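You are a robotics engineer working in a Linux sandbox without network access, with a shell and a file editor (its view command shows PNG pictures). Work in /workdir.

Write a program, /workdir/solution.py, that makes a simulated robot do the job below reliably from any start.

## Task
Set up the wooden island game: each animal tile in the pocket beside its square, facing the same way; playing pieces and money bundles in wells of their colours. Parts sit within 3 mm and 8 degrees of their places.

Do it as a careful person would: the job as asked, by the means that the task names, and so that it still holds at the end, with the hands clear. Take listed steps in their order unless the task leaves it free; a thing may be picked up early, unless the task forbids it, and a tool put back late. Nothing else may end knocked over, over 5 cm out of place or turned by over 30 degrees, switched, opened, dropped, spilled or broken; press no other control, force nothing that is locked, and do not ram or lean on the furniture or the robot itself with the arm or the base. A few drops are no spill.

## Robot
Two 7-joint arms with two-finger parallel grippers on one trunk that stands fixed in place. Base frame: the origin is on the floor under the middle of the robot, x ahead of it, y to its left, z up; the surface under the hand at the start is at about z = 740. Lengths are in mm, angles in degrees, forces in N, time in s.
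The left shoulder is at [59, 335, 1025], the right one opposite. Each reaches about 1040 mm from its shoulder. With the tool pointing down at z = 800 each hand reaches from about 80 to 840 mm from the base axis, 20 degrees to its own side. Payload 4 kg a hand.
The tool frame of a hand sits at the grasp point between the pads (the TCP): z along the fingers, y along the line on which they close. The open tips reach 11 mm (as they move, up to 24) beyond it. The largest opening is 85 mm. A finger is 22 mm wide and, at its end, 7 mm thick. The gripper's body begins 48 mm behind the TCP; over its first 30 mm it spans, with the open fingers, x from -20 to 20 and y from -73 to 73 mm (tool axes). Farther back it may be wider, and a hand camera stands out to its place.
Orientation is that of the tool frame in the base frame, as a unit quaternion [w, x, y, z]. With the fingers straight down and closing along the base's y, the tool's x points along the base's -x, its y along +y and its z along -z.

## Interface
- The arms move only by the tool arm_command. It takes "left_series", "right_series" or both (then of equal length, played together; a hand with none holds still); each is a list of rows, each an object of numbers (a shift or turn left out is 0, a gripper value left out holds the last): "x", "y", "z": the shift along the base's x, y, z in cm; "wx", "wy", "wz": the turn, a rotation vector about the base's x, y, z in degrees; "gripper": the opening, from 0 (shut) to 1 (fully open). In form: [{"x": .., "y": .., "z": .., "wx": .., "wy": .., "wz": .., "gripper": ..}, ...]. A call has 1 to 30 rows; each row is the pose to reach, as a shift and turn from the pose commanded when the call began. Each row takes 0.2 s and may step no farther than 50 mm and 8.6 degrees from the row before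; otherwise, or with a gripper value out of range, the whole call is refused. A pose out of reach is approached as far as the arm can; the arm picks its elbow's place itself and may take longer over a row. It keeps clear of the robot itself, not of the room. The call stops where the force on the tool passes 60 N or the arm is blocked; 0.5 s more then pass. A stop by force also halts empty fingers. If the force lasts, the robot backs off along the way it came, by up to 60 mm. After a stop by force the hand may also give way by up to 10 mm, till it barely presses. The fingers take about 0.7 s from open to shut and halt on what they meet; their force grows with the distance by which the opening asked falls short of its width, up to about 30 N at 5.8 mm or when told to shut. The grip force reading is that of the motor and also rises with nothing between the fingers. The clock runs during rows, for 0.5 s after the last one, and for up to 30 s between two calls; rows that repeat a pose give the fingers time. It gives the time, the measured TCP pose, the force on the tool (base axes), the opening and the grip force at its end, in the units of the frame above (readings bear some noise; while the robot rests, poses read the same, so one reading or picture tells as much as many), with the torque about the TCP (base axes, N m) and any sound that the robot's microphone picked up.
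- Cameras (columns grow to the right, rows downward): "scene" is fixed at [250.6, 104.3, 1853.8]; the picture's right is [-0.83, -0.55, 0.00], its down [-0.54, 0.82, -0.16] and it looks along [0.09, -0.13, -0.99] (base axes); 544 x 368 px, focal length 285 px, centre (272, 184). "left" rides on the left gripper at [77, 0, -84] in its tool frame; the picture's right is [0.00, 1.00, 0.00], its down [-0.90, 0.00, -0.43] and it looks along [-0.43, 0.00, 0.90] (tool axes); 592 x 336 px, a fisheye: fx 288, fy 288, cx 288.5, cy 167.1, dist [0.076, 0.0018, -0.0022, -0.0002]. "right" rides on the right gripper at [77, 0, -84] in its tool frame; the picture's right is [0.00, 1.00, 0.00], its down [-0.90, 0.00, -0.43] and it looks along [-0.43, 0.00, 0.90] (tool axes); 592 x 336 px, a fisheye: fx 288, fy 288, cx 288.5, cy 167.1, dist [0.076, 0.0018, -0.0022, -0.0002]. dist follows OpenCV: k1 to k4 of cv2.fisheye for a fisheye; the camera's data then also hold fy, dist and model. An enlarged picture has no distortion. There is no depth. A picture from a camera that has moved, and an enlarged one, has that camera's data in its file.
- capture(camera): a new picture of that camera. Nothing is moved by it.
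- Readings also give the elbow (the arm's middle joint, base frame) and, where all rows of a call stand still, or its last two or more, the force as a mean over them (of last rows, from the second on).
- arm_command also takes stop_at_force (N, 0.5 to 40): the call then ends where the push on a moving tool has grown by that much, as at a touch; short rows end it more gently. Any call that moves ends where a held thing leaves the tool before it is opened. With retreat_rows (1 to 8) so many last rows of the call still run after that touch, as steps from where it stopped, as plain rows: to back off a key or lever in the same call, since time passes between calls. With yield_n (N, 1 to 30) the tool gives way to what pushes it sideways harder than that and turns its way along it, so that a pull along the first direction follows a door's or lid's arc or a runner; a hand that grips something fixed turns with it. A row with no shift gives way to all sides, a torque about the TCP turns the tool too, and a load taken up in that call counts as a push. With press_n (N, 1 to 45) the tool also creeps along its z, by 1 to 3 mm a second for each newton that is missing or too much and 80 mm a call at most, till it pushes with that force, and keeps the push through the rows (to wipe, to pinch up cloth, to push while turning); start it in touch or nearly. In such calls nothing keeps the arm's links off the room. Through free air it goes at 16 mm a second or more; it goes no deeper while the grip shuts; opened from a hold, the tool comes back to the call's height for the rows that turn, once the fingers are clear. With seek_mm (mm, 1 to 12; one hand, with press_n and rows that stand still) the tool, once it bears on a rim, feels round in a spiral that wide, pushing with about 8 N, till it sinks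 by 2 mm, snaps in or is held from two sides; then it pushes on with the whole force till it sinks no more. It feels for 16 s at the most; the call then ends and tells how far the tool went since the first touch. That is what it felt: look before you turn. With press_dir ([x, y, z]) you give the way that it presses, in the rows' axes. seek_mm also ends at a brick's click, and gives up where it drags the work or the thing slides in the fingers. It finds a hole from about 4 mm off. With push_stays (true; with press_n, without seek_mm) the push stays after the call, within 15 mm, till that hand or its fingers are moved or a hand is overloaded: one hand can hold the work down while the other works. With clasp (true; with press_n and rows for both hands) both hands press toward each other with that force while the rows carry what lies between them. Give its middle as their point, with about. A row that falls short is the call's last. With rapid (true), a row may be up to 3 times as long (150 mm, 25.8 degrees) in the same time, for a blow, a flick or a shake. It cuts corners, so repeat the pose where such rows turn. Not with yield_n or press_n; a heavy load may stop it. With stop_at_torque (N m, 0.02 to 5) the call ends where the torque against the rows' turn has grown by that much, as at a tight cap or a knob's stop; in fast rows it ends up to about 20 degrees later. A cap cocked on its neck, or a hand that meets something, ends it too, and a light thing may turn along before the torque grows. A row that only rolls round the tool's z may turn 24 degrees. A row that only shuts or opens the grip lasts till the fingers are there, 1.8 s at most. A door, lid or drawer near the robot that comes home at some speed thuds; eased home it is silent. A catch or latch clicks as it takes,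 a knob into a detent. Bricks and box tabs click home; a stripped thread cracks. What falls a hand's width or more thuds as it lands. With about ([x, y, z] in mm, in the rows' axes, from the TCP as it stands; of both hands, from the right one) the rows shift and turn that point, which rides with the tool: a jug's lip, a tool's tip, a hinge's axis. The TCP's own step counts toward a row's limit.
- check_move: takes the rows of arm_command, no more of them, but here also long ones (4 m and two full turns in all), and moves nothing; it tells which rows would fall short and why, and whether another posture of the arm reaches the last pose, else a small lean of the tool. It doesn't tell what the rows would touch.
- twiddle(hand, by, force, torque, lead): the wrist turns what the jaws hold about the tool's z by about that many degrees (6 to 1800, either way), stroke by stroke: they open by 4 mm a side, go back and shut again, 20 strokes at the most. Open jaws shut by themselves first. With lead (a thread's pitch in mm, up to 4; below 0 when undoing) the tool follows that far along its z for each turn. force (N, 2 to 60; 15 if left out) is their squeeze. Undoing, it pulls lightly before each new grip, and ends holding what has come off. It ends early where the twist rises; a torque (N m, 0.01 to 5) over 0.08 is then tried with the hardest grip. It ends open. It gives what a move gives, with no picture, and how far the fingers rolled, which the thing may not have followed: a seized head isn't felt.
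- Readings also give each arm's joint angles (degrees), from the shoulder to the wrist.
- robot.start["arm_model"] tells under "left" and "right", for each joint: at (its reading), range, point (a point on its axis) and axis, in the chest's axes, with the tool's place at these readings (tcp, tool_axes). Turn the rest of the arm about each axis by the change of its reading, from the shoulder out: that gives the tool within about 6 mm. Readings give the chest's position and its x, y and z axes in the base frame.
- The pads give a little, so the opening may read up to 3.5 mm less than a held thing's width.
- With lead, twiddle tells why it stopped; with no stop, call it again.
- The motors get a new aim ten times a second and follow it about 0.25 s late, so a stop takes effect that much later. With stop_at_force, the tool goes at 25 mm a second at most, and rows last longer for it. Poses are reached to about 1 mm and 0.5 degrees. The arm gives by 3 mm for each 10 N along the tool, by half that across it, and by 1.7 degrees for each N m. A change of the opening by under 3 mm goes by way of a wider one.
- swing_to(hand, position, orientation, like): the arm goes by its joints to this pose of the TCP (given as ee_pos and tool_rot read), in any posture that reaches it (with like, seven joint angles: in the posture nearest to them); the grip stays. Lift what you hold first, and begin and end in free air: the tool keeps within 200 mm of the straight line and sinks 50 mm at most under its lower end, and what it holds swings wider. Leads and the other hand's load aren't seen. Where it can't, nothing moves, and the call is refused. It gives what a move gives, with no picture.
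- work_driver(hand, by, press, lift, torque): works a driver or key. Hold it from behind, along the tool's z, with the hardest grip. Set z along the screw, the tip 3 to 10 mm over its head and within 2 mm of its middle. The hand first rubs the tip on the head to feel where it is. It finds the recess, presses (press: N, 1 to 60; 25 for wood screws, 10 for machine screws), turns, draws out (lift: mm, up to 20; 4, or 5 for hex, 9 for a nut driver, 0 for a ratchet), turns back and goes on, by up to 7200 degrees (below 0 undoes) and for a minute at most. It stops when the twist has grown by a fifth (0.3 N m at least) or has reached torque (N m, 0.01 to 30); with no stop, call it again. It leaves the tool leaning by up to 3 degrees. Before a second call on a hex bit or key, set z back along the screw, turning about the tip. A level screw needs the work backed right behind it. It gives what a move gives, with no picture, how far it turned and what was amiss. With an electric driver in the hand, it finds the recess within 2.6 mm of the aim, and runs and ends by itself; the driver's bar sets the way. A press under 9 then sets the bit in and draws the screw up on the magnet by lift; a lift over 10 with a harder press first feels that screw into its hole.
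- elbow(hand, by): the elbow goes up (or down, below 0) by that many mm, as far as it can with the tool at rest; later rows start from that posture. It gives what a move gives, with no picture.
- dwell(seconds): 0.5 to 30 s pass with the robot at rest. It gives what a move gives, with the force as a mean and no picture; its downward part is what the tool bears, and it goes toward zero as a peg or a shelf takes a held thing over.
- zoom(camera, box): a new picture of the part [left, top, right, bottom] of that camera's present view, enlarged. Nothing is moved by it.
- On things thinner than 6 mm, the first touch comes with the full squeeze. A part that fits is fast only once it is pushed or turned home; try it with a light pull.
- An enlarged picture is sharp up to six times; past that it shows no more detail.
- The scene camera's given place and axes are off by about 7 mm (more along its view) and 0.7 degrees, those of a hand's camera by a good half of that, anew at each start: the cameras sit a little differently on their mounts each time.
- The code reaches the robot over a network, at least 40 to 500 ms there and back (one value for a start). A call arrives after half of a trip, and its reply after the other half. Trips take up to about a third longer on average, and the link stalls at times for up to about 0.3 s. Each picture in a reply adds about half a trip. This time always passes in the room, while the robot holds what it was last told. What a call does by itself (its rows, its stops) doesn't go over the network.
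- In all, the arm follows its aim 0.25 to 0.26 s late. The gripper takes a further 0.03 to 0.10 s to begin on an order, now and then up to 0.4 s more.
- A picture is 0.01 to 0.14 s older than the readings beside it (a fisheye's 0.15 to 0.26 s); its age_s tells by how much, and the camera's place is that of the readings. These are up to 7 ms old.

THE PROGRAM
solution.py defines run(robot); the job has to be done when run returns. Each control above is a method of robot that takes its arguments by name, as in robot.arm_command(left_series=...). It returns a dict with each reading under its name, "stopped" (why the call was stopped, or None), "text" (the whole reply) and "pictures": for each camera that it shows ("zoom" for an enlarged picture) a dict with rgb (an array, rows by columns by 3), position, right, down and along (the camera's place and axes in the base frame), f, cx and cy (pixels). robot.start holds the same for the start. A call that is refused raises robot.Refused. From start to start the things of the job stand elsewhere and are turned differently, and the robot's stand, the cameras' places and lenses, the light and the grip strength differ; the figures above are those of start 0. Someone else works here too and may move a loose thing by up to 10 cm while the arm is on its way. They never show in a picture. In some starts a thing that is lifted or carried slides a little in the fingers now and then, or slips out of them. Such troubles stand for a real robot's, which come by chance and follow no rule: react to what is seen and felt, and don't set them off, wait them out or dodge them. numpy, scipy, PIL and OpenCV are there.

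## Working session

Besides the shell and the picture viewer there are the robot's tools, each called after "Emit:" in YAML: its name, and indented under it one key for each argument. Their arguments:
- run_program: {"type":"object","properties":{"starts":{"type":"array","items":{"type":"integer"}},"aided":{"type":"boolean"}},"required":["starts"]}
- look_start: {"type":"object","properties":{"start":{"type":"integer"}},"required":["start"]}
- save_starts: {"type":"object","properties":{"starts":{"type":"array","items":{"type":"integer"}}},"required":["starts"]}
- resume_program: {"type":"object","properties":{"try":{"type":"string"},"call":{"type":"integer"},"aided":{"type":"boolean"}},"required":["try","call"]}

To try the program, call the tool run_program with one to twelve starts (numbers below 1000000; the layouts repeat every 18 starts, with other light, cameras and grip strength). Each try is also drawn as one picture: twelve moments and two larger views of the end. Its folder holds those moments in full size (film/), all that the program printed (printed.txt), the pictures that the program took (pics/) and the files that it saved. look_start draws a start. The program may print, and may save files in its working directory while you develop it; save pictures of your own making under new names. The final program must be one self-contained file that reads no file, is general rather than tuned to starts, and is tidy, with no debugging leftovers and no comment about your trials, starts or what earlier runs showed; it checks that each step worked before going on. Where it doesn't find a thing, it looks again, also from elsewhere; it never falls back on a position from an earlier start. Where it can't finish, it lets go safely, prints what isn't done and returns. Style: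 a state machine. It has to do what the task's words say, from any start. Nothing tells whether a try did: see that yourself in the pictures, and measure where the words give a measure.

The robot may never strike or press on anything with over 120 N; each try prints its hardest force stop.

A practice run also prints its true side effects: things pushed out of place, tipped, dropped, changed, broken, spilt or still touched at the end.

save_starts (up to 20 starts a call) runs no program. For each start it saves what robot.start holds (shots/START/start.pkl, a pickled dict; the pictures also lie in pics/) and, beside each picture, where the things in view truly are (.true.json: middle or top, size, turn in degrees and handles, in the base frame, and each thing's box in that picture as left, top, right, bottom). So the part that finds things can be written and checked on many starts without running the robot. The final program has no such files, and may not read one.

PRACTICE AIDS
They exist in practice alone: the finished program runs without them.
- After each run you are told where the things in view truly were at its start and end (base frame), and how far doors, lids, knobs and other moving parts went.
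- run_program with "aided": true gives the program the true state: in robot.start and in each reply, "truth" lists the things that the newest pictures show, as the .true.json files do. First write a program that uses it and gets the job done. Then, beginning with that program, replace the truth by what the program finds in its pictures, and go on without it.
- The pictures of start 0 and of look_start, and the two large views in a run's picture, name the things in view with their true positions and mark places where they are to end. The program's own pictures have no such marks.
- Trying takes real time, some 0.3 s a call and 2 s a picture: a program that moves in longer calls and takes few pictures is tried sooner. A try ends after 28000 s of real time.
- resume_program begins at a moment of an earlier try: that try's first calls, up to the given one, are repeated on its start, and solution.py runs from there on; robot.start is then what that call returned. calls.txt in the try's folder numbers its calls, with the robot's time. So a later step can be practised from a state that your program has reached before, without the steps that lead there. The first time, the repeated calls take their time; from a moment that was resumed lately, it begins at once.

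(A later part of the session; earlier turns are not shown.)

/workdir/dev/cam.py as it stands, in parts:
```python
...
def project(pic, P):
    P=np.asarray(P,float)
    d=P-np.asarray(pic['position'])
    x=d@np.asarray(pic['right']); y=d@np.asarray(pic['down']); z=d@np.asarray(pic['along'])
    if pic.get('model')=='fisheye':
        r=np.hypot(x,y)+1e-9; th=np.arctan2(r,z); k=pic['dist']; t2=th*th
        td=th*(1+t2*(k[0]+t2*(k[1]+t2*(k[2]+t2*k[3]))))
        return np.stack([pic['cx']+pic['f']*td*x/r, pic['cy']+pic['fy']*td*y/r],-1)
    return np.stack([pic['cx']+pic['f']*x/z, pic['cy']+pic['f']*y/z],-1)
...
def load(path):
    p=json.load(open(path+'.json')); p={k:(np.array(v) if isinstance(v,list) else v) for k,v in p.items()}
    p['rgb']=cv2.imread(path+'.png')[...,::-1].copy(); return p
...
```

View /tmp/a.png

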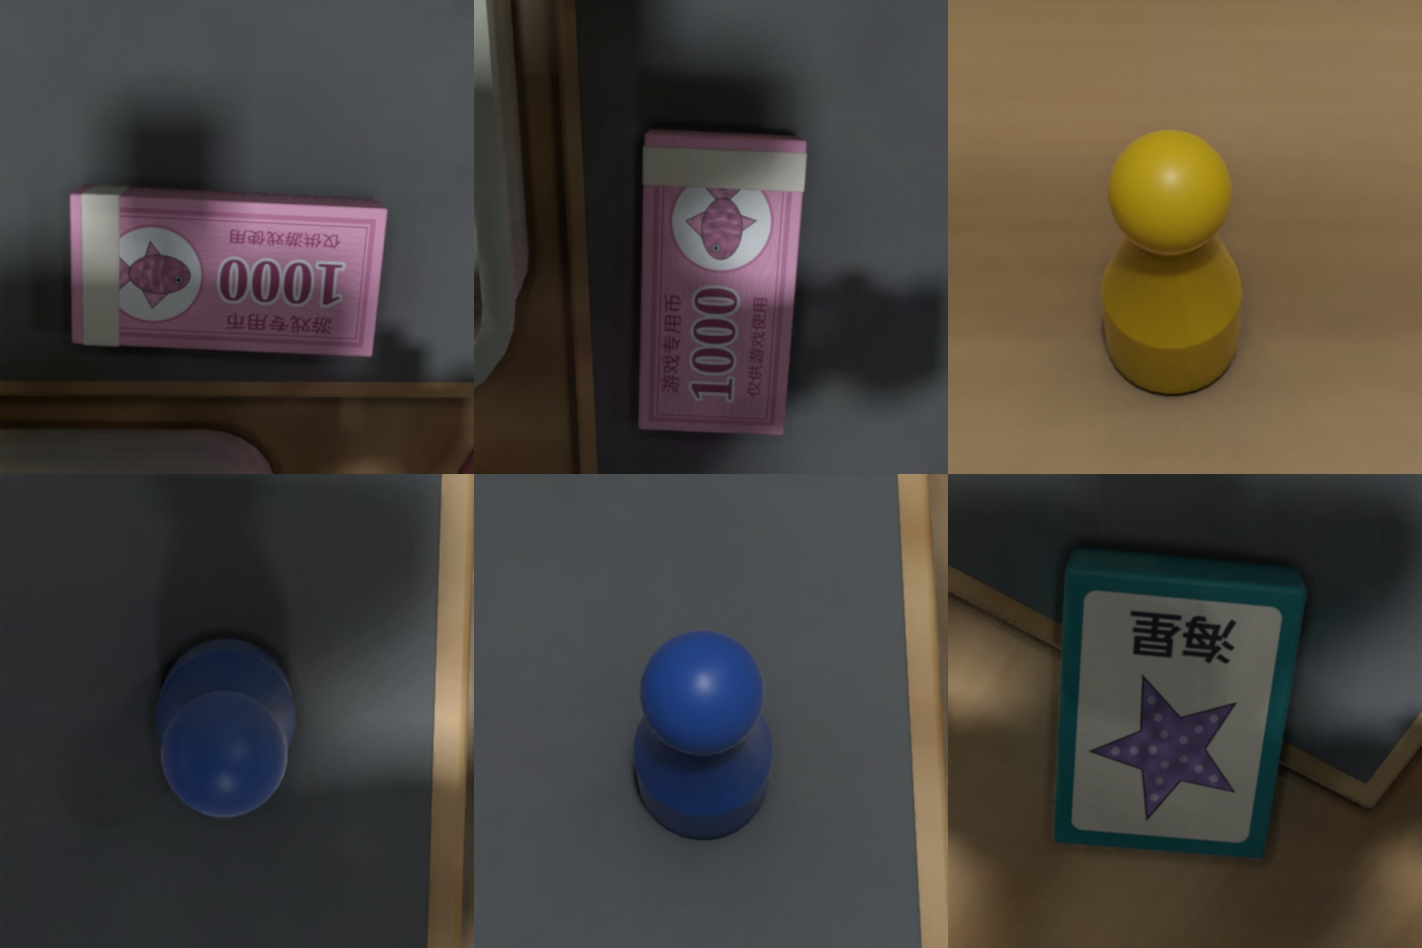

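```bash
mkdir -p /workdir/src; cd /workdir/src; cat > a_model.py <<'EOF'
"""Set up the wooden island game.

The hand cameras are calibrated on the board's print. Then every tile, playing piece and money
bundle is looked at, gripped, measured in the fingers, set into its place and looked at again.
The job runs as a state machine (class Job). Lengths are in mm and angles in degrees; a pose
is a 4 x 4 matrix in the base frame.
"""
import itertools
from dataclasses import dataclass, field

import cv2
import numpy as np
from scipy.optimize import least_squares
from scipy.spatial.transform import Rotation

# ---------------------------------------------------------------------------------- geometry

UP = np.array([0.0, 0.0, 1.0])


def shift(x=0.0, y=0.0, z=0.0):
    pose = np.eye(4)
    pose[:3, 3] = x, y, z
    return pose


def turn(x=0.0, y=0.0, z=0.0):
    """The turn by a rotation vector in degrees."""
    pose = np.eye(4)
    pose[:3, :3] = cv2.Rodrigues(np.radians([float(x), float(y), float(z)]))[0]
    return pose


def twist(six):
    return shift(*six[:3]) @ turn(*six[3:])


def untwist(pose):
    return np.r_[pose[:3, 3], Rotation.from_matrix(pose[:3, :3]).as_rotvec(degrees=True)]


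def inverse(pose):
    result = np.eye(4)
    result[:3, :3] = pose[:3, :3].T
    result[:3, 3] = -pose[:3, :3].T @ pose[:3, 3]
    return result


def apply(pose, points):
    return np.asarray(points, float) @ pose[:3, :3].T + pose[:3, 3]


def unit(vectors):
    return vectors / (np.linalg.norm(vectors, axis=-1, keepdims=True) + 1e-12)


def wrap(angle):
    return (angle + 180.0) % 360.0 - 180.0


def bearing(vector):
    return float(np.degrees(np.arctan2(vector[1], vector[0])))


def angle_between(a, b):
    return float(np.degrees(np.arccos(np.clip(unit(a) @ unit(b), -1.0, 1.0))))


def flat_distance(a, b):
    return float(np.hypot(a[0] - b[0], a[1] - b[1]))


def level_pose(x, y, z, yaw=0.0):
    return shift(x, y, z) @ turn(z=yaw)


def box_corners(low, high):
    return np.array(list(itertools.product(*zip(low, high))), float)


# ---------------------------------------------------------------------------------- the game
# The board's frame lies in the middle of its top face, x across it and y along it. A part's frame
# lies in its middle; z points out of its printed face (or to a piece's head), and x to the top of
# a tile's picture or to a bundle's band.

TABLE_GUESS = 740.0
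BOARD = (320.0, 440.0, 16.0)
TRAY = (360.0, 150.0, 9.0)
BIN = (300.0, 230.0, 70.0)
RECESS = 4.0
SIZE = {"tile": (54.0, 40.0, 13.0), "piece": (18.0, 18.0, 41.0), "bundle": (72.0, 36.0, 16.0)}
TILE_LABEL, SQUARE_LABEL, POCKET_TO_SQUARE = (46.7, 33.0), (41.3, 34.8), 54.7
FRAME, POCKET_TO_FRAME, MONEY_FRAME, RING = (110.0, 49.3), 24.0, (83.0, 47.3), 17.1
BAND, MEDALLION = (24.7, 33.3), (16.9, 11.3)
FOOT, NECK, HEAD = (9.0, -9.5), (3.6, 6.5), (7.2, 13.3)  # a piece's radii, with their heights
WOOD, SEA, SAND, WHITE = (200, 160, 110), (130, 170, 195), (225, 200, 155), (250, 240, 220)

# name: place on the board (x, y, facing) and the colour that is printed around it
PLACES = {
    "orange carp tile": (-125, -70, 0, (237, 131, 72)),
    "green turtle tile": (-125, -8, 0, (95, 158, 96)),
    "blue whale tile": (-125, 54, 0, (90, 115, 182)),
    "purple squid tile": (-125, 116, 0, (134, 98, 162)),
    "pink moth tile": (-125, 178, 0, (232, 150, 165)),
    "grey heron tile": (0, -185, 90, (150, 145, 142)),
    "black hen tile": (0, 185, -90, (75, 72, 72)),
    "yellow fish tile": (125, -178, 180, (231, 189, 59)),
    "teal starfish tile": (125, -116, 180, (76, 140, 138)),
    "red beetle tile": (125, -54, 180, (205, 83, 78)),
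    "beige crab tile": (125, 8, 180, (208, 180, 144)),
    "brown snail tile": (125, 70, 180, (133, 96, 75)),
    "blue playing piece": (-129, -185, 0, (80, 110, 190)),
    "green playing piece": (-129, -141, 0, (100, 164, 101)),
    "yellow playing piece": (-85, -185, 0, (250, 212, 77)),
    "red playing piece": (-85, -141, 0, (208, 91, 84)),
    "green money bundle": (0, -81, 0, (152, 193, 154)),
    "pink money bundle": (0, -27, 0, (234, 167, 191)),
    "purple money bundle": (0, 27, 0, (173, 147, 205)),
    "blue money bundle": (0, 81, 0, (160, 176, 220)),
}

# name: hue and its tolerance, least and greatest saturation (under white light)
PAINT = {
    "blue playing piece": (222, 20, 0.5, 1.0),
    "green playing piece": (130, 32, 0.42, 1.0),
    "yellow playing piece": (50, 12, 0.66, 1.0),
    "red playing piece": (358, 14, 0.6, 1.0),
    "green money bundle": (135, 32, 0.13, 0.6),
    "pink money bundle": (325, 22, 0.16, 0.7),
    "purple money bundle": (266, 21, 0.18, 0.7),
    "blue money bundle": (222, 20, 0.22, 0.7),
}


def kind_of(name):
    return name.split()[-1]


def names_of(kind):
    return [name for name in PLACES if kind_of(name) == kind]


def size_of(name):
    return np.array(SIZE[kind_of(name)])


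def corners_of(name, margin=0.0):
    half = size_of(name) / 2 + margin
    return box_corners(-half, half)


def place_on_board(name):
    """The middle of a part's recess, level with the board's top."""
    x, y, facing, _ = PLACES[name]
    return level_pose(x, y, 0.0, facing)


def seat_on_board(name):
    """The pose of a part that sits in its recess."""
    return place_on_board(name) @ shift(z=size_of(name)[2] / 2 - RECESS)


def square_on_board(name):
    return place_on_board(name) @ shift(x=POCKET_TO_SQUARE)


# The gripper, in the tool frame: its fingertips' reach and the boxes that hold it.

def tip_reach(gap):
    return float(np.interp(gap, [0, 18, 30, 40, 50, 60, 72, 85],
                           [24.0, 24.1, 23.5, 22.6, 21.0, 18.8, 15.4, 10.8]))


def hand_boxes(gap):
    tip, inner = tip_reach(gap), gap / 2
    finger = [((-11, inner, tip - 38), (11, inner + 7.5, tip)),
              ((-8, inner, tip - 38), (8, inner + 10, tip - 4)),
              ((-9, inner, tip - 38), (9, inner + 13, tip - 11)),
              ((-14, inner, tip - 50), (14, inner + 22, tip - 34)),
              ((-20, inner - 3, -70), (20, inner + 32, tip - 42)),
              ((-14, 0, -92), (14, min(75, inner + 43), tip - 62))]
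    other = [((low[0], -high[1], low[2]), (high[0], -low[1], high[2])) for low, high in finger]
    body = [((-20, -30, -80), (20, 30, -48)), ((-39, -43, -145), (39, 43, -78)),
            ((-48, -50, -300), (70, 50, -143)), ((62, -17, -118), (102, 17, -76))]
    return finger + other + body


EOF
cat > b_vision.py <<'EOF'
# ---------------------------------------------------------------------------------- pictures

class View:
    """An undistorted picture, with the pose of its camera."""

    def __init__(self, picture, mount=np.eye(4), white=np.ones(3)):
        axes = np.column_stack([picture["right"], picture["down"], picture["along"]])
        self.given = shift(*picture["position"])
        self.given[:3, :3] = Rotation.from_matrix(axes).as_matrix()
        self.pose = self.given @ mount
        self.f = float(picture["f"])
        self.centre = np.array([picture["cx"], picture["cy"]], float) - 0.5
        self.rgb = cv2.GaussianBlur((picture["rgb"] / white).astype(np.float32), (0, 0), 0.6)
        self.log = np.log(self.rgb + 6.0)
        self.clear = np.zeros(self.rgb.shape[:2], np.float32)
        self.clear[2:-2, 2:-2] = 1.0

    @property
    def eye(self):
        return self.pose[:3, 3]

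    def project(self, points):
        local = (np.asarray(points, float) - self.eye) @ self.pose[:3, :3]
        return self.centre + self.f * local[..., :2] / np.maximum(local[..., 2:], 5.0)

    def on_plane(self, pixels, z):
        """Where the rays through these pixels meet the level z."""
        flat = (np.asarray(pixels, float) - self.centre) / self.f
        rays = flat @ self.pose[:3, :2].T + self.pose[:3, 2]
        return self.eye + rays * (z - self.eye[2]) / np.minimum(rays[..., 2:], -1e-3)

    def scale_at(self, point):
        """Pixels per mm."""
        return self.f / max(float((point - self.eye) @ self.pose[:3, 2]), 5.0)

    def sample(self, image, pixels):
        grid = np.float32(pixels).reshape(len(pixels), -1, 2)
        values = cv2.remap(image, grid, None, cv2.INTER_LINEAR)
        return values.reshape(pixels.shape[:-1] + image.shape[2:])

    def paint(self, image, points, value):
        """Fill the outline of these points in space."""
        hull = cv2.convexHull(np.int32(np.round(self.project(points).clip(-4e3, 4e3) * 16)))
        cv2.fillConvexPoly(image, hull, value, shift=4)

    def hide_fingers(self, tool, gap):
        for low, high in hand_boxes(gap)[:-3]:
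            self.paint(self.clear, apply(tool, box_corners(np.subtract(low, 0.7), np.add(high, 0.7))), 0)

    def shows(self, points):
        """The share of these points that is in plain sight."""
        return float(self.sample(self.clear, self.project(points)).mean())

    def patch(self, pose, size, shape, image=None):
        """The rectangle of this size about the pose, seen square on; rows run along its x."""
        x, y = np.meshgrid(*[((np.arange(n) + 0.5) / n - 0.5) * side for n, side in zip(shape, size)],
                           indexing="ij")
        pixels = self.project(apply(pose, np.stack([x, y, 0 * x], -1)))
        image = self.log if image is None else image
        shrink = self.scale_at(pose[:3, 3]) * size[0] / shape[0]
        if shrink > 1.3:
            image = cv2.GaussianBlur(image, (0, 0), 0.4 * shrink)
        return self.sample(image, pixels)

    def painted(self, name):
        """The mask of the pixels that have this part's colour."""
        return has_paint(self.rgb, name) & (self.clear > 0)


def has_paint(rgb, name, slack=0.0):
    hue, tolerance, least, most = PAINT[name]
    hsv = cv2.cvtColor(np.float32(rgb), cv2.COLOR_RGB2HSV)
    return ((np.abs(wrap(hsv[..., 0] - hue)) < tolerance * (1 + slack)) & (hsv[..., 2] > 14)
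            & (hsv[..., 1] > least * (1 - slack)) & (hsv[..., 1] <= most * (1 + slack)))


# ---------------------------------------------------------------------------------- edge models

@dataclass
class Edges:
    """Points on edges, with the way along them and out of them; sign 1 is lighter inside."""
    points: np.ndarray
    along: np.ndarray
    out: np.ndarray
    sign: np.ndarray

    def __add__(self, other):
        return Edges(*[np.concatenate(pair) for pair in zip(vars(self).values(), vars(other).values())])

    def __getitem__(self, keep):
        return Edges(*[values[keep] for values in vars(self).values()])

    def moved(self, pose):
        rotation = pose[:3, :3].T
        return Edges(apply(pose, self.points), self.along @ rotation, self.out @ rotation, self.sign)


def flat_edges(points, out, sign):
    lift = lambda flat: np.c_[flat, np.zeros(len(flat))]
    return Edges(lift(points), np.cross(UP, lift(out)), lift(out), np.full(len(points), sign))


def rectangle(size, sign=0, step=2.0, corner=2.5):
    points, out = [], []
    for axis, side in itertools.product((0, 1), (-1, 1)):
        half = size[1 - axis] / 2 - corner
        for position in np.linspace(-half, half, int(2 * half / step) + 2):
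            points.append(np.roll([side * size[axis] / 2, position], axis))
            out.append(np.roll([side, 0.0], axis))
    return flat_edges(np.array(points), np.array(out), sign)


def ring(count):
    angles = (np.arange(count) + 0.5) * 2 * np.pi / count
    return np.c_[np.cos(angles), np.sin(angles)]


def circle(radius, sign=0, count=32):
    return flat_edges(radius * ring(count), ring(count), sign)


def board_edges():
    parts = []
    for name in PLACES:
        place = place_on_board(name)
        if kind_of(name) == "tile":
            parts.append(rectangle(SQUARE_LABEL, 1, 3.0).moved(square_on_board(name)))
            parts.append(rectangle(FRAME, 0, 4.0).moved(place @ shift(x=POCKET_TO_FRAME)))
        elif kind_of(name) == "piece":
            parts.append(circle(RING, -1).moved(place))
        else:
            parts.append(rectangle(MONEY_FRAME, 0, 4.0).moved(place))
    return sum(parts[1:], parts[0])


def bundle_edges():
    length, width, height = SIZE["bundle"]
    band = rectangle((BAND[1] - BAND[0], width), 1, 1.5, 1.5).moved(shift(x=np.mean(BAND)))
    band = band[(band.out[:, 0] > 0.5) | ((band.out[:, 0] < -0.5) & (np.abs(band.points[:, 1]) > 9.5))]
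    medallion = circle(MEDALLION[1], 1, 48).moved(shift(x=MEDALLION[0]))
    medallion = medallion[medallion.points[:, 0] < BAND[0] - 1.5]
    return (rectangle((length, width), 0, 2.5, 1.5) + band + medallion).moved(shift(z=height / 2))


BOARD_EDGES = board_edges()
FACE_EDGES = {"tile": rectangle(TILE_LABEL, 1, 1.5).moved(shift(z=SIZE["tile"][2] / 2)),
              "bundle": bundle_edges()}


def piece_solids(pose, eye):
    """Points whose two outlines are those of a piece's body and of its head."""
    disc = lambda radius, z: np.c_[radius * ring(24), np.full(24, z)]
    body = np.vstack([disc(FOOT[0], -SIZE["piece"][2] / 2), disc(*FOOT), disc(*NECK)])
    middle = apply(pose, [0, 0, HEAD[1]])
    sight = unit(eye - middle)
    side = unit(np.cross(sight, [0.6, 0.8, 0.0]))
    return apply(pose, body), middle + HEAD[0] * ring(24) @ np.array([side, np.cross(sight, side)])


def piece_edges(view, pose):
    """A piece's outline as this view sees it, in the piece's frame."""
    eye = apply(inverse(pose), view.eye)
    sight = unit(eye - [0, 0, HEAD[1]])
    side = unit(np.cross(sight, [0.6, 0.8, 0.0]))
    out = ring(48) @ np.array([side, np.cross(sight, side)])
    lean = HEAD[0] / np.linalg.norm(eye - [0, 0, HEAD[1]])
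    points = [0, 0, HEAD[1]] + HEAD[0] * (out * np.sqrt(1 - lean ** 2) + sight * lean)
    edges = Edges(points, np.cross(sight, out), out, np.zeros(48))
    bottom = (FOOT[0], -SIZE["piece"][2] / 2)
    for radius, z in (bottom, FOOT):
        edges = edges + circle(radius, 0, 60).moved(shift(z=z))
    for (r0, z0), (r1, z1) in ((bottom, FOOT), (FOOT, NECK)):
        slope = (r0 - r1) / (z1 - z0)
        cosine = (r0 - slope * (eye[2] - z0)) / np.hypot(eye[0], eye[1])
        for way in (-1, 1) if abs(cosine) < 1 else ():
            angle = np.arctan2(eye[1], eye[0]) + way * np.arccos(cosine)
            radial = np.array([np.cos(angle), np.sin(angle), 0.0])
            start, end = r0 * radial + z0 * UP, r1 * radial + z1 * UP
            points = np.linspace(start, end, 14)[1:-1]
            edges = edges + Edges(points, np.tile(unit(end - start), (12, 1)),
                                  np.tile(radial, (12, 1)), np.zeros(12))
    pixels = view.project(apply(pose, edges.points))
    keep = np.ones(len(pixels), bool)
    for solid in piece_solids(pose, view.eye):
        hull = cv2.convexHull(np.float32(view.project(solid)))
        keep &= [cv2.pointPolygonTest(hull, pixel.tolist(), True) < 0.08 * view.scale_at(pose[:3, 3])
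                 for pixel in pixels]
    return edges[keep]


@dataclass
class Fit:
    """A fitted pose; support is the share of the model's visible edges that the picture bears out."""
    pose: np.ndarray
    support: float = 0.0
    seen: float = 0.0
    matches: tuple = ()


def find_edges(view, pose, edges, reach):
    """For each model point, the strongest edge within reach (pixels) across it."""
    edges = edges.moved(pose)
    pixels = view.project(edges.points)
    along = unit(view.project(edges.points + 0.1 * edges.along) - pixels)
    across = along[:, ::-1] * [1, -1]
    across *= np.sign(np.sum(across * (view.project(edges.points + 0.1 * edges.out) - pixels), 1))[:, None]
    steps = np.arange(-np.ceil(reach) - 1, np.ceil(reach) + 1.1, 0.5)
    line = pixels[:, None] + steps[:, None] * across[:, None]
    colours = sum(view.sample(view.rgb, line + k * along[:, None]) for k in (-1, 0, 1)) / 3
    change = (colours[:, :-2] - colours[:, 2:]) / (colours.mean(1, keepdims=True) + 12.0)
    signed = change * edges.sign[:, None, None]
    strength = np.where(edges.sign[:, None] == 0, np.linalg.norm(change, axis=2),
                        signed.max(2) + signed.mean(2))
    steps = steps[1:-1]
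    inner = strength[:, 1:-1]
    peaks = np.where((inner >= strength[:, :-2]) & (inner > strength[:, 2:]), inner, 0.0)
    best = np.argmax(np.minimum(peaks, 0.2 + 0.3 * peaks) * np.exp(-0.7 * (steps[1:-1] / reach) ** 2), 1) + 1
    rows = np.arange(len(best))
    before, peak, after = (strength[rows, best + k] for k in (-1, 0, 1))
    offset = steps[best] + 0.25 * (before - after) / np.minimum(before - 2 * peak + after, -1e-6)
    visible = view.sample(view.clear, line).min(1) > 0.99
    found = visible & (peaks[rows, best - 1] > 0.035)
    return np.sum(across * pixels, 1) + np.where(found, offset, 0.0), across, found, visible


def fit_edges(view, pose, model, leeway, reaches):
    """Refine a pose on the picture's edges. Leeway: how far it may go along and about its axes."""
    stiffness = 1.0 / np.maximum(np.array(leeway, float), 1e-3) ** 2
    gone = np.zeros(6)
    for reach_mm in reaches:
        edges = model(view, pose) if callable(model) else model
        reach = max(1.5, reach_mm * view.scale_at(pose[:3, 3]))
        if len(edges.points) < 12:
            return Fit(pose)
        target, across, found, visible = find_edges(view, pose, edges, reach)
        if found.sum() < 12:
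            return Fit(pose)
        measure = lambda at: np.sum(across * view.project(apply(at, edges.points)), 1)
        for width in (reach, 0.5 * reach, 0.3 * reach, 0.2 * reach):
            now = measure(pose)
            slopes = np.column_stack([(measure(pose @ twist(step)) - now) / 0.01 for step in 0.01 * np.eye(6)])
            weight = found / (1 + ((target - now) / max(width, 0.4)) ** 2) ** 2
            step = np.linalg.solve(slopes.T * weight @ slopes + np.diag(stiffness),
                                   slopes.T * weight @ (target - now) - stiffness * gone)
            pose, gone = pose @ twist(step), gone + step
    good = found & (np.abs(target - measure(pose)) < max(0.6, 0.2 * view.scale_at(pose[:3, 3])))
    return Fit(pose, good.sum() / visible.sum(), visible.mean(), (edges.points[good], across[good], target[good]))


def search_pose(view, guesses, edges, spread, colour=None, count=3000):
    """Try random poses about the guesses, in narrowing rounds; gives the one that fits best."""
    random = np.random.default_rng(0)
    edges = edges[::max(1, len(edges.points) // 70)]
    poses, spread = np.array(guesses), np.array(spread, float)
    for gap in (2.6, 2.0, 1.4, 0.9, 0.6):
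        twists = random.normal(size=(count, 6)) * spread
        twists[:len(poses)] = 0.0
        steps = np.tile(np.eye(4), (count, 1, 1))
        steps[:, :3, :3] = Rotation.from_rotvec(twists[:, 3:], degrees=True).as_matrix()
        steps[:, :3, 3] = twists[:, :3]
        poses = poses[np.arange(count) % len(poses)] @ steps
        gap = max(gap, 1.0 / view.scale_at(poses[0, :3, 3]))
        inner, outer = (view.project((edges.points + way * gap * edges.out) @ poses[:, :3, :3].transpose(0, 2, 1)
                                     + poses[:, None, :3, 3]) for way in (-1, 1))
        change = view.sample(view.log, inner) - view.sample(view.log, outer)
        plain = np.minimum(np.linalg.norm(change, axis=2) / 0.3, 1.0)
        if colour is not None:
            plain *= view.sample(colour, inner)
        signed = change * edges.sign[:, None]
        score = np.where(edges.sign == 0, plain, np.clip((signed.max(2) + signed.mean(2)) / 0.4, -0.5, 1.0))
        clear = view.sample(view.clear, inner) * view.sample(view.clear, outer)
        poses = poses[np.argsort(-np.mean(score * clear + 0.3 * (1 - clear), 1))[:count // 100]]
        spread *= 0.55
    return poses[0]


# ---------------------------------------------------------------------------------- the board

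def draw_board(scale):
    """The board's print, roughly; rows run along its x."""
    image = np.full((int(BOARD[0] * scale), int(BOARD[1] * scale), 3), WOOD, np.uint8)

    def fill(pose, outline, colour):
        points = apply(pose, np.c_[outline, np.zeros(len(outline))])[:, :2] + np.array(BOARD[:2]) / 2
        cv2.fillConvexPoly(image, np.int32((points[:, ::-1] * scale - 0.5) * 16), colour, cv2.LINE_AA, 4)

    oblong = lambda size: np.array([[1, 1], [1, -1], [-1, -1], [-1, 1]]) * size[:2] / 2
    fill(shift(), oblong((310, 430)), SEA)
    fill(shift(), oblong((190, 306)), SAND)
    fill(shift(-100.5, -163), oblong((106, 100)), WHITE)
    for name, (*_, colour) in PLACES.items():
        place = place_on_board(name)
        if kind_of(name) == "tile":
            fill(place @ shift(x=POCKET_TO_FRAME), oblong(FRAME), colour)
            fill(place, oblong(SIZE["tile"]), WOOD)
            fill(square_on_board(name), oblong(SQUARE_LABEL), WHITE)
            fill(square_on_board(name), 11 * ring(12), colour)
        elif kind_of(name) == "piece":
            fill(place, RING * ring(24), colour)
            fill(place, FOOT[0] * ring(24), WOOD)
        else:
            fill(place, oblong(MONEY_FRAME), colour)
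    return image


def detail(log, sigma):
    """A picture without its shading."""
    return log - cv2.GaussianBlur(log, (0, 0), sigma)


def spot_board(view, middle, size, yaws):
    """The best match of the board's print within an area, and how good it is."""
    scale = 0.25
    shape = np.int32(np.array(size) * scale)
    seen = view.patch(middle, size, shape, view.clear)[..., None] > 0.99
    area = detail(view.patch(middle, size, shape), 4) * cv2.erode(np.uint8(seen), np.ones((5, 5)))[..., None]
    drawing = detail(np.log(cv2.resize(draw_board(1.0), None, fx=scale, fy=scale,
                                       interpolation=cv2.INTER_AREA) + np.float32(6)), 4)
    side = int(np.hypot(*drawing.shape[:2]))
    best = (0.0, middle)
    for yaw in yaws:
        warp = cv2.getRotationMatrix2D((np.array(drawing.shape[1::-1]) - 1) / 2, yaw, 1)
        warp[:, 2] += (side - np.array(drawing.shape[1::-1])) / 2
        scores = cv2.matchTemplate(area, cv2.warpAffine(drawing, warp, (side, side)), cv2.TM_CCORR_NORMED)
        _, score, _, (column, row) = cv2.minMaxLoc(scores)
        if score > best[0]:
            x, y = (np.array([row, column]) + (side - shape) / 2) / scale
            best = (score, middle @ level_pose(x, y, 0.0, yaw))
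    return best


def fit_board(view, guess, loose=False):
    """The board's pose near a guess, or None. A loose fit also finds its height and tilt."""
    edges = BOARD_EDGES[view.sample(view.clear, view.project(apply(guess, BOARD_EDGES.points))) > 0.99]
    if len(edges.points) < 40:
        return None
    pivot = shift(*edges.points.mean(0))
    edges, pose = edges.moved(inverse(pivot)), guess @ pivot
    if loose:
        pose = search_pose(view, [pose], edges, (3, 3, 3, 0.5, 0.5, 1.2))
    leeway = (9, 9, 9, 2, 2, 3) if loose else (5, 5, 0.3, 0.03, 0.03, 2)
    fit = fit_edges(view, pose, edges, leeway, (2.2, 1.2, 0.6))
    if fit.support < 0.55:
        return None
    points, across, target = fit.matches
    return Fit(fit.pose @ inverse(pivot), fit.support, fit.seen, (apply(pivot, points), across, target))


def calibrate(sightings):
    """The camera's true place on its mount and the board's pose, from (view, fit) pairs."""
    def errors(values):
        mount, board, parts = twist(values[:6]), level_pose(*values[6:]), []
        for view, fit in sightings:
            points, across, target = fit.matches
            view.pose = view.given @ mount
            parts.append(np.sum(across * view.project(apply(board, points)), 1) - target)
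        return np.concatenate(parts + [values[:6] / [5, 5, 5, 0.5, 0.5, 0.5]])

    first = sightings[0][1].pose
    result = least_squares(errors, np.r_[np.zeros(6), first[:3, 3], bearing(first[:3, 0])], loss="soft_l1")
    return twist(result.x[:6]), level_pose(*result.x[6:]), float(np.std(errors(result.x)))


def white_of(sightings, board):
    """The camera's colour cast, from the white corners of the board's squares."""
    corners = np.array([[x, y, 0.0] for x in (-18.0, 18.0) for y in (-14.5, 14.5)])
    points = np.vstack([apply(board @ square_on_board(name), corners) for name in names_of("tile")])
    colours = np.vstack([view.sample(view.rgb, view.project(points))[view.sample(view.clear, view.project(points)) > 0.99]
                         for view, _ in sightings])
    colours = colours[np.argsort(colours.max(1))[:max(8, np.sum(colours.max(1) < 250))]]
    return np.median(colours / colours.mean(1, keepdims=True), 0) / [1.03, 1.01, 0.96]


def emblem(view, pose, size):
    """A label with a little of its border, free of shading, as a unit vector for comparing."""
    log = view.patch(pose, np.array(size) * 1.08, (40, 30))
    log = log - cv2.GaussianBlur(log.mean(2), (0, 0), 4)[..., None]
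    return unit((log - log.mean((0, 1))).ravel())


def read_squares(views, board):
    """Each animal's picture, as the board's squares show it."""
    emblems = {}
    outline = rectangle(np.add(SQUARE_LABEL, 4), step=6).points
    for name in names_of("tile"):
        square = board @ square_on_board(name)
        seen = [emblem(view, square, SQUARE_LABEL) for view in views if view.shows(apply(square, outline)) > 0.999]
        if seen:
            emblems[name] = unit(np.median(seen, 0))
    return emblems


EOF
cat > ../dev/t1.py <<'EOF'
import sys,time; sys.path.insert(0,'/workdir/dev')
from cam import *
exec(''.join(open('/workdir/src/'+n).read() for n in ('a_model.py','b_vision.py')))
np.set_printoptions(precision=2,suppress=True,linewidth=160)
def toolpose(st,h):
    q=st[h+'_tool_rot']; T=shift(*st[h+'_ee_pos']); T[:3,:3]=Rotation.from_quat([q[1],q[2],q[3],q[0]]).as_matrix(); return T
def mkview(l,mount=np.eye(4),white=np.ones(3)):
    v=View(l['pic'],mount,white)
    if l['hand']!='scene': v.hide_fingers(toolpose(l['st'],l['hand']),l['st'][l['hand']+'_finger_gap'])
    return v
A=pickle.load(open('/workdir/runs/005_start0/x1.pkl','rb')); B=pickle.load(open('/workdir/runs/007_start0/x3.pkl','rb'))
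if __name__=='__main__':
    t=time.time(); sc,g=spot_board(mkview(B[22]),shift(450,0,756),(1100,1400),range(-180,180,4)); print(sc,untwist(g),time.time()-t)
    S=[]
    for l in A[:20]:
        v=mkview(l); t=time.time(); s,g2=spot_board(v,g,(640,640),(-3,0,3)); f=fit_board(v,g2,True)
        print(s,untwist(g2),f and (untwist(f.pose),f.support),time.time()-t)
        if f: S.append((v,f))
    for sub in (S[:8],S[:3],S[2:6],S[5:8],S):
        m,b,e=calibrate(sub); print(untwist(m),untwist(b),e)
    print(white_of(S,b))
    for v,f in S: print(untwist(fit_board(v,b).pose)-untwist(b))
    pickle.dump((m,b),open('/workdir/dev/cal0.pkl','wb'))
    # residuals per model edge
    acc={}
    for v,f in S[8:]:
        p=fit_board(v,b,True).pose
        tg,ac,fo,vi=find_edges(v,p,BOARD_EDGES,3); r=(tg-np.sum(ac*v.project(apply(p,BOARD_EDGES.points)),1))/v.scale_at(b[:3,3])
        for P,o,sg,ri,k in zip(BOARD_EDGES.points,BOARD_EDGES.out,BOARD_EDGES.sign,r,fo):
            if k and abs(o).max()>0.9999: ax=int(abs(o[1])>0.5); acc.setdefault((ax,round(P[ax],2),int(round(o[ax])),sg),[]).append(ri)
    for k in sorted(acc): print(k,'%.2f'%np.median(acc[k]),end=' | ')
EOF
python3 ../dev/t1.py | sed 's/np.float64//g; s/np.int64//g'
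```

```text
0.3554062843322754 [468.  12. 756.   0.   0.   0.] 1.7472150325775146
0.49428510665893555 [464.  16. 756.   0.   0.   0.] (array([463.21,  17.4 , 758.03,  -0.25,   0.06,  -0.09]), (0.9098939929328622)) 0.6458024978637695
0.3460133969783783 [460.  16. 756.   0.   0.   0.] (array([461.84,  17.3 , 757.4 ,  -0.19,   0.23,  -0.03]), (0.9253910950661853)) 0.558157205581665
0.44860512018203735 [460.  20. 756.   0.   0.   0.] (array([460.74,  19.51, 757.36,   0.11,   0.27,  -0.04]), (0.9292307692307692)) 0.5895733833312988
0.37600988149642944 [464.  20. 756.   0.   0.   0.] (array([462.39,  21.7 , 757.46,   0.3 ,   0.04,  -0.02]), (0.9173754556500607)) 0.6159594058990479
0.4407387375831604 [464.  20. 756.   0.   0.   0.] (array([464.76,  20.89, 757.61,   0.2 ,  -0.28,  -0.08]), (0.9275028768699655)) 0.6573810577392578
0.3392171859741211 [460.  20. 756.   0.   0.   0.] (array([462.43,  20.95, 757.98,   0.21,   0.14,  -0.13]), (0.9560439560439561)) 0.5886142253875732
0.3772997558116913 [460.  20. 756.   0.   0.   0.] (array([461.62,  19.76, 758.17,   0.17,   0.17,   0.02]), (0.9304187192118226)) 0.49156880378723145
0.3579197824001312 [460.  20. 756.   0.   0.   0.] (array([462.02,  21.77, 757.23,   0.27,   0.11,  -0.17]), (0.9421538461538461)) 0.5123255252838135
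0.10850656777620316 [460.  20. 756.   0.   0.   0.] (array([461.77,  20.39, 757.59,   0.19,   0.11,  -0.09]), (0.8102893890675241)) 0.5898575782775879
0.11615364998579025 [464.  16. 756.   0.   0.  -3.] (array([461.66,  20.53, 757.46,   0.25,   0.09,   0.02]), (0.7437185929648241)) 0.7025659084320068
0.10536158829927444 [464.  20. 756.   0.   0.   0.] (array([461.74,  20.75, 756.89,   0.22,   0.15,   0.01]), (0.7317073170731707)) 0.7259626388549805
0.11687438935041428 [460.  20. 756.   0.   0.   0.] (array([461.48,  20.6 , 756.46,   0.14,   0.2 ,  -0.02]), (0.6968973747016707)) 0.6009190082550049
0.10924883186817169 [464.  20. 756.   0.   0.   0.] (array([461.74,  20.89, 757.43,   0.02,   0.18,  -0.09]), (0.7058823529411765)) 0.7030844688415527
0.1074812263250351 [460.  20. 756.   0.   0.   0.] (array([461.49,  20.33, 757.96,   0.51,   0.13,   0.06]), (0.697495183044316)) 0.7088310718536377
0.10298527032136917 [460.  20. 756.   0.   0.   0.] (array([461.68,  20.54, 757.16,   0.11,   0.13,  -0.03]), (0.6673228346456693)) 0.5946927070617676
0.14075978100299835 [460.  20. 756.   0.   0.   0.] (array([461.24,  20.75, 756.34,   0.48,   0.06,   0.01]), (0.7842465753424658)) 0.5472195148468018
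0.13547971844673157 [460.  20. 756.   0.   0.   0.] (array([461.61,  20.64, 758.18,   0.13,   0.14,  -0.09]), (0.9088319088319088)) 0.6338975429534912
0.10963644087314606 [460.  20. 756.   0.   0.   0.] (array([461.47,  20.71, 757.15,   0.31,  -0.09,  -0.05]), (0.7139303482587065)) 0.7142953872680664
0.10931100696325302 [460.  20. 756.   0.   0.   0.] (array([461.26,  20.68, 757.4 ,  -0.08,  -0.02,  -0.04]), (0.7331378299120235)) 0.7236483097076416
0.05539172142744064 [464.  20. 756.   0.   0.   0.] (array([461.14,  20.8 , 756.12,   0.52,   0.01,  -0.05]), (0.8761061946902655)) 0.844027042388916
[ 0.48 -1.13  1.75  0.17  0.2   0.05] [463.31  19.37 755.57   0.     0.    -0.08] 0.2785591417805825
[ 0.37 -1.21  2.16  0.17  0.2   0.12] [463.21  19.37 755.22   0.     0.    -0.16] 0.25123838623272227
[ 0.44 -1.37  2.24  0.15  0.2   0.14] [463.39  19.39 755.03   0.     0.    -0.16] 0.26400446812341516
[0.34 0.58 2.49 0.17 0.2  0.03] [461.44  19.51 755.41   0.     0.    -0.05] 0.2620034287928121
[ 0.51 -1.33  1.82  0.14  0.19 -0.03] [463.31  19.36 755.56   0.     0.     0.01] 0.36730962333607875
[1.05 1.   0.95]
[-0.07  0.11  0.15 -0.01  0.   -0.02]
[ 0.02 -0.06 -0.03 -0.01  0.   -0.01]
[-0.07 -0.14 -0.08  0.01  0.01 -0.01]
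[0.09 0.03 0.03 0.01 0.01 0.  ]
[-0.02  0.05 -0.21  0.01 -0.01 -0.  ]
[ 0.17  0.05 -0.11  0.01  0.   -0.02]
[-0.13  0.1  -0.12 -0.    0.    0.03]
[ 0.01 -0.08  0.1   0.02  0.01 -0.03]
[ 0.22 -0.15 -0.08 -0.    0.   -0.06]
[ 0.18 -0.01  0.07  0.   -0.    0.04]
[ 0.27  0.22 -0.04  0.   -0.    0.03]
[ 0.13  0.09 -0.16 -0.    0.    0.03]
[ 0.11  0.25 -0.06 -0.    0.   -0.03]
[ 0.08 -0.21  0.13  0.01  0.    0.01]
[ 0.28 -0.05 -0.11  0.    0.    0.01]
[-0.19  0.16  0.02  0.   -0.    0.  ]
[ 0.08  0.    0.26 -0.   -0.   -0.08]
[-0.    0.11 -0.09  0.   -0.   -0.05]
[-0.15 -0.03  0.15 -0.   -0.   -0.01]
[-0.22  0.17 -0.05  0.    0.   -0.01]
(0, (-90.95), -1, (1)) -0.37 | (0, (-49.65), 1, (1)) 0.31 | (0, (-46.0), 1, (0)) 0.01 | (0, (-41.5), -1, (0)) 0.29 | (0, (-24.65), -1, (0)) 0.09 | (0, (-17.4), -1, (1)) -0.08 | (0, (17.4), 1, (1)) 0.07 | (0, (24.65), 1, (0)) -0.04 | (0, (41.5), 1, (0)) 0.02 | (0, (46.0), -1, (0)) 0.06 | (0, (49.65), -1, (1)) -0.04 | (0, (90.95), 1, (1)) -0.02 | (0, (156.0), 1, (0)) 0.01 | (1, (-216.0), -1, (0)) 0.22 | (1, (-202.65), -1, (0)) 0.06 | (1, (-195.4), -1, (1)) -0.21 | (1, (-160.6), 1, (1)) 0.03 | (1, (-153.35), 1, (0)) -0.03 | (1, (-150.95), -1, (1)) -0.52 | (1, (-140.65), -1, (0)) -0.01 | (1, (-133.4), -1, (1)) -0.10 | (1, (-109.65), 1, (1)) 0.49 | (1, (-106.0), 1, (0)) 0.16 | (1, (-104.65), -1, (0)) 0.11 | (1, (-98.6), 1, (1)) 0.06 | (1, (-94.65), -1, (0)) 0.09 | (1, (-91.35), 1, (0)) -0.21 | (1, (-87.4), -1, (1)) -0.17 | (1, (-78.65), -1, (0)) -0.01 | (1, (-71.4), -1, (1)) -0.29 | (1, (-57.35), 1, (0)) -0.00 | (1, (-52.6), 1, (1)) 0.07 | (1, (-50.65), -1, (0)) 0.12 | (1, (-45.35), 1, (0)) 0.00 | (1, (-36.6), 1, (1)) 0.19 | (1, (-32.65), -1, (0)) 0.03 | (1, (-29.35), 1, (0)) -0.23 | (1, (-25.4), -1, (1)) -0.12 | (1, (-16.65), -1, (0)) 0.06 | (1, (-9.4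), -1, (1)) -0.38 | (1, (-3.35), 1, (0)) -0.05 | (1, (3.35), -1, (0)) 0.00 | (1, (9.4), 1, (1)) 0.10 | (1, (16.65), 1, (0)) -0.05 | (1, (25.4), 1, (1)) 0.22 | (1, (29.35), -1, (0)) -0.04 | (1, (32.65), 1, (0)) 0.06 | (1, (36.6), -1, (1)) 0.02 | (1, (45.35), -1, (0)) 0.09 | (1, (50.65), 1, (0)) 0.07 | (1, (52.6), -1, (1)) -0.27 | (1, (57.35), -1, (0)) 0.12 | (1, (71.4), 1, (1)) 0.02 | (1, (78.65), 1, (0)) -0.08 | (1, (87.4), 1, (1)) 0.29 | (1, (91.35), -1, (0)) -0.07 | (1, (94.65), 1, (0)) -0.03 | (1, (98.6), -1, (1)) -0.25 | (1, (104.65), 1, (0)) -0.02 | (1, (106.0), -1, (0)) 0.05 | (1, (109.65), -1, (1)) -0.05 | (1, (133.4), 1, (1)) 0.23 | (1, (140.65), 1, (0)) -0.08 | (1, (150.95), 1, (1)) 0.03 | (1, (153.35), -1, (0)) 0.14 | (1, (160.6), -1, (1)) -0.20 | (1, (195.4), 1, (1)) 0.27 | (1, (202.65), 1, (0)) -0.03 | (1, (216.0), 1, (0)) 0.18 | 
```

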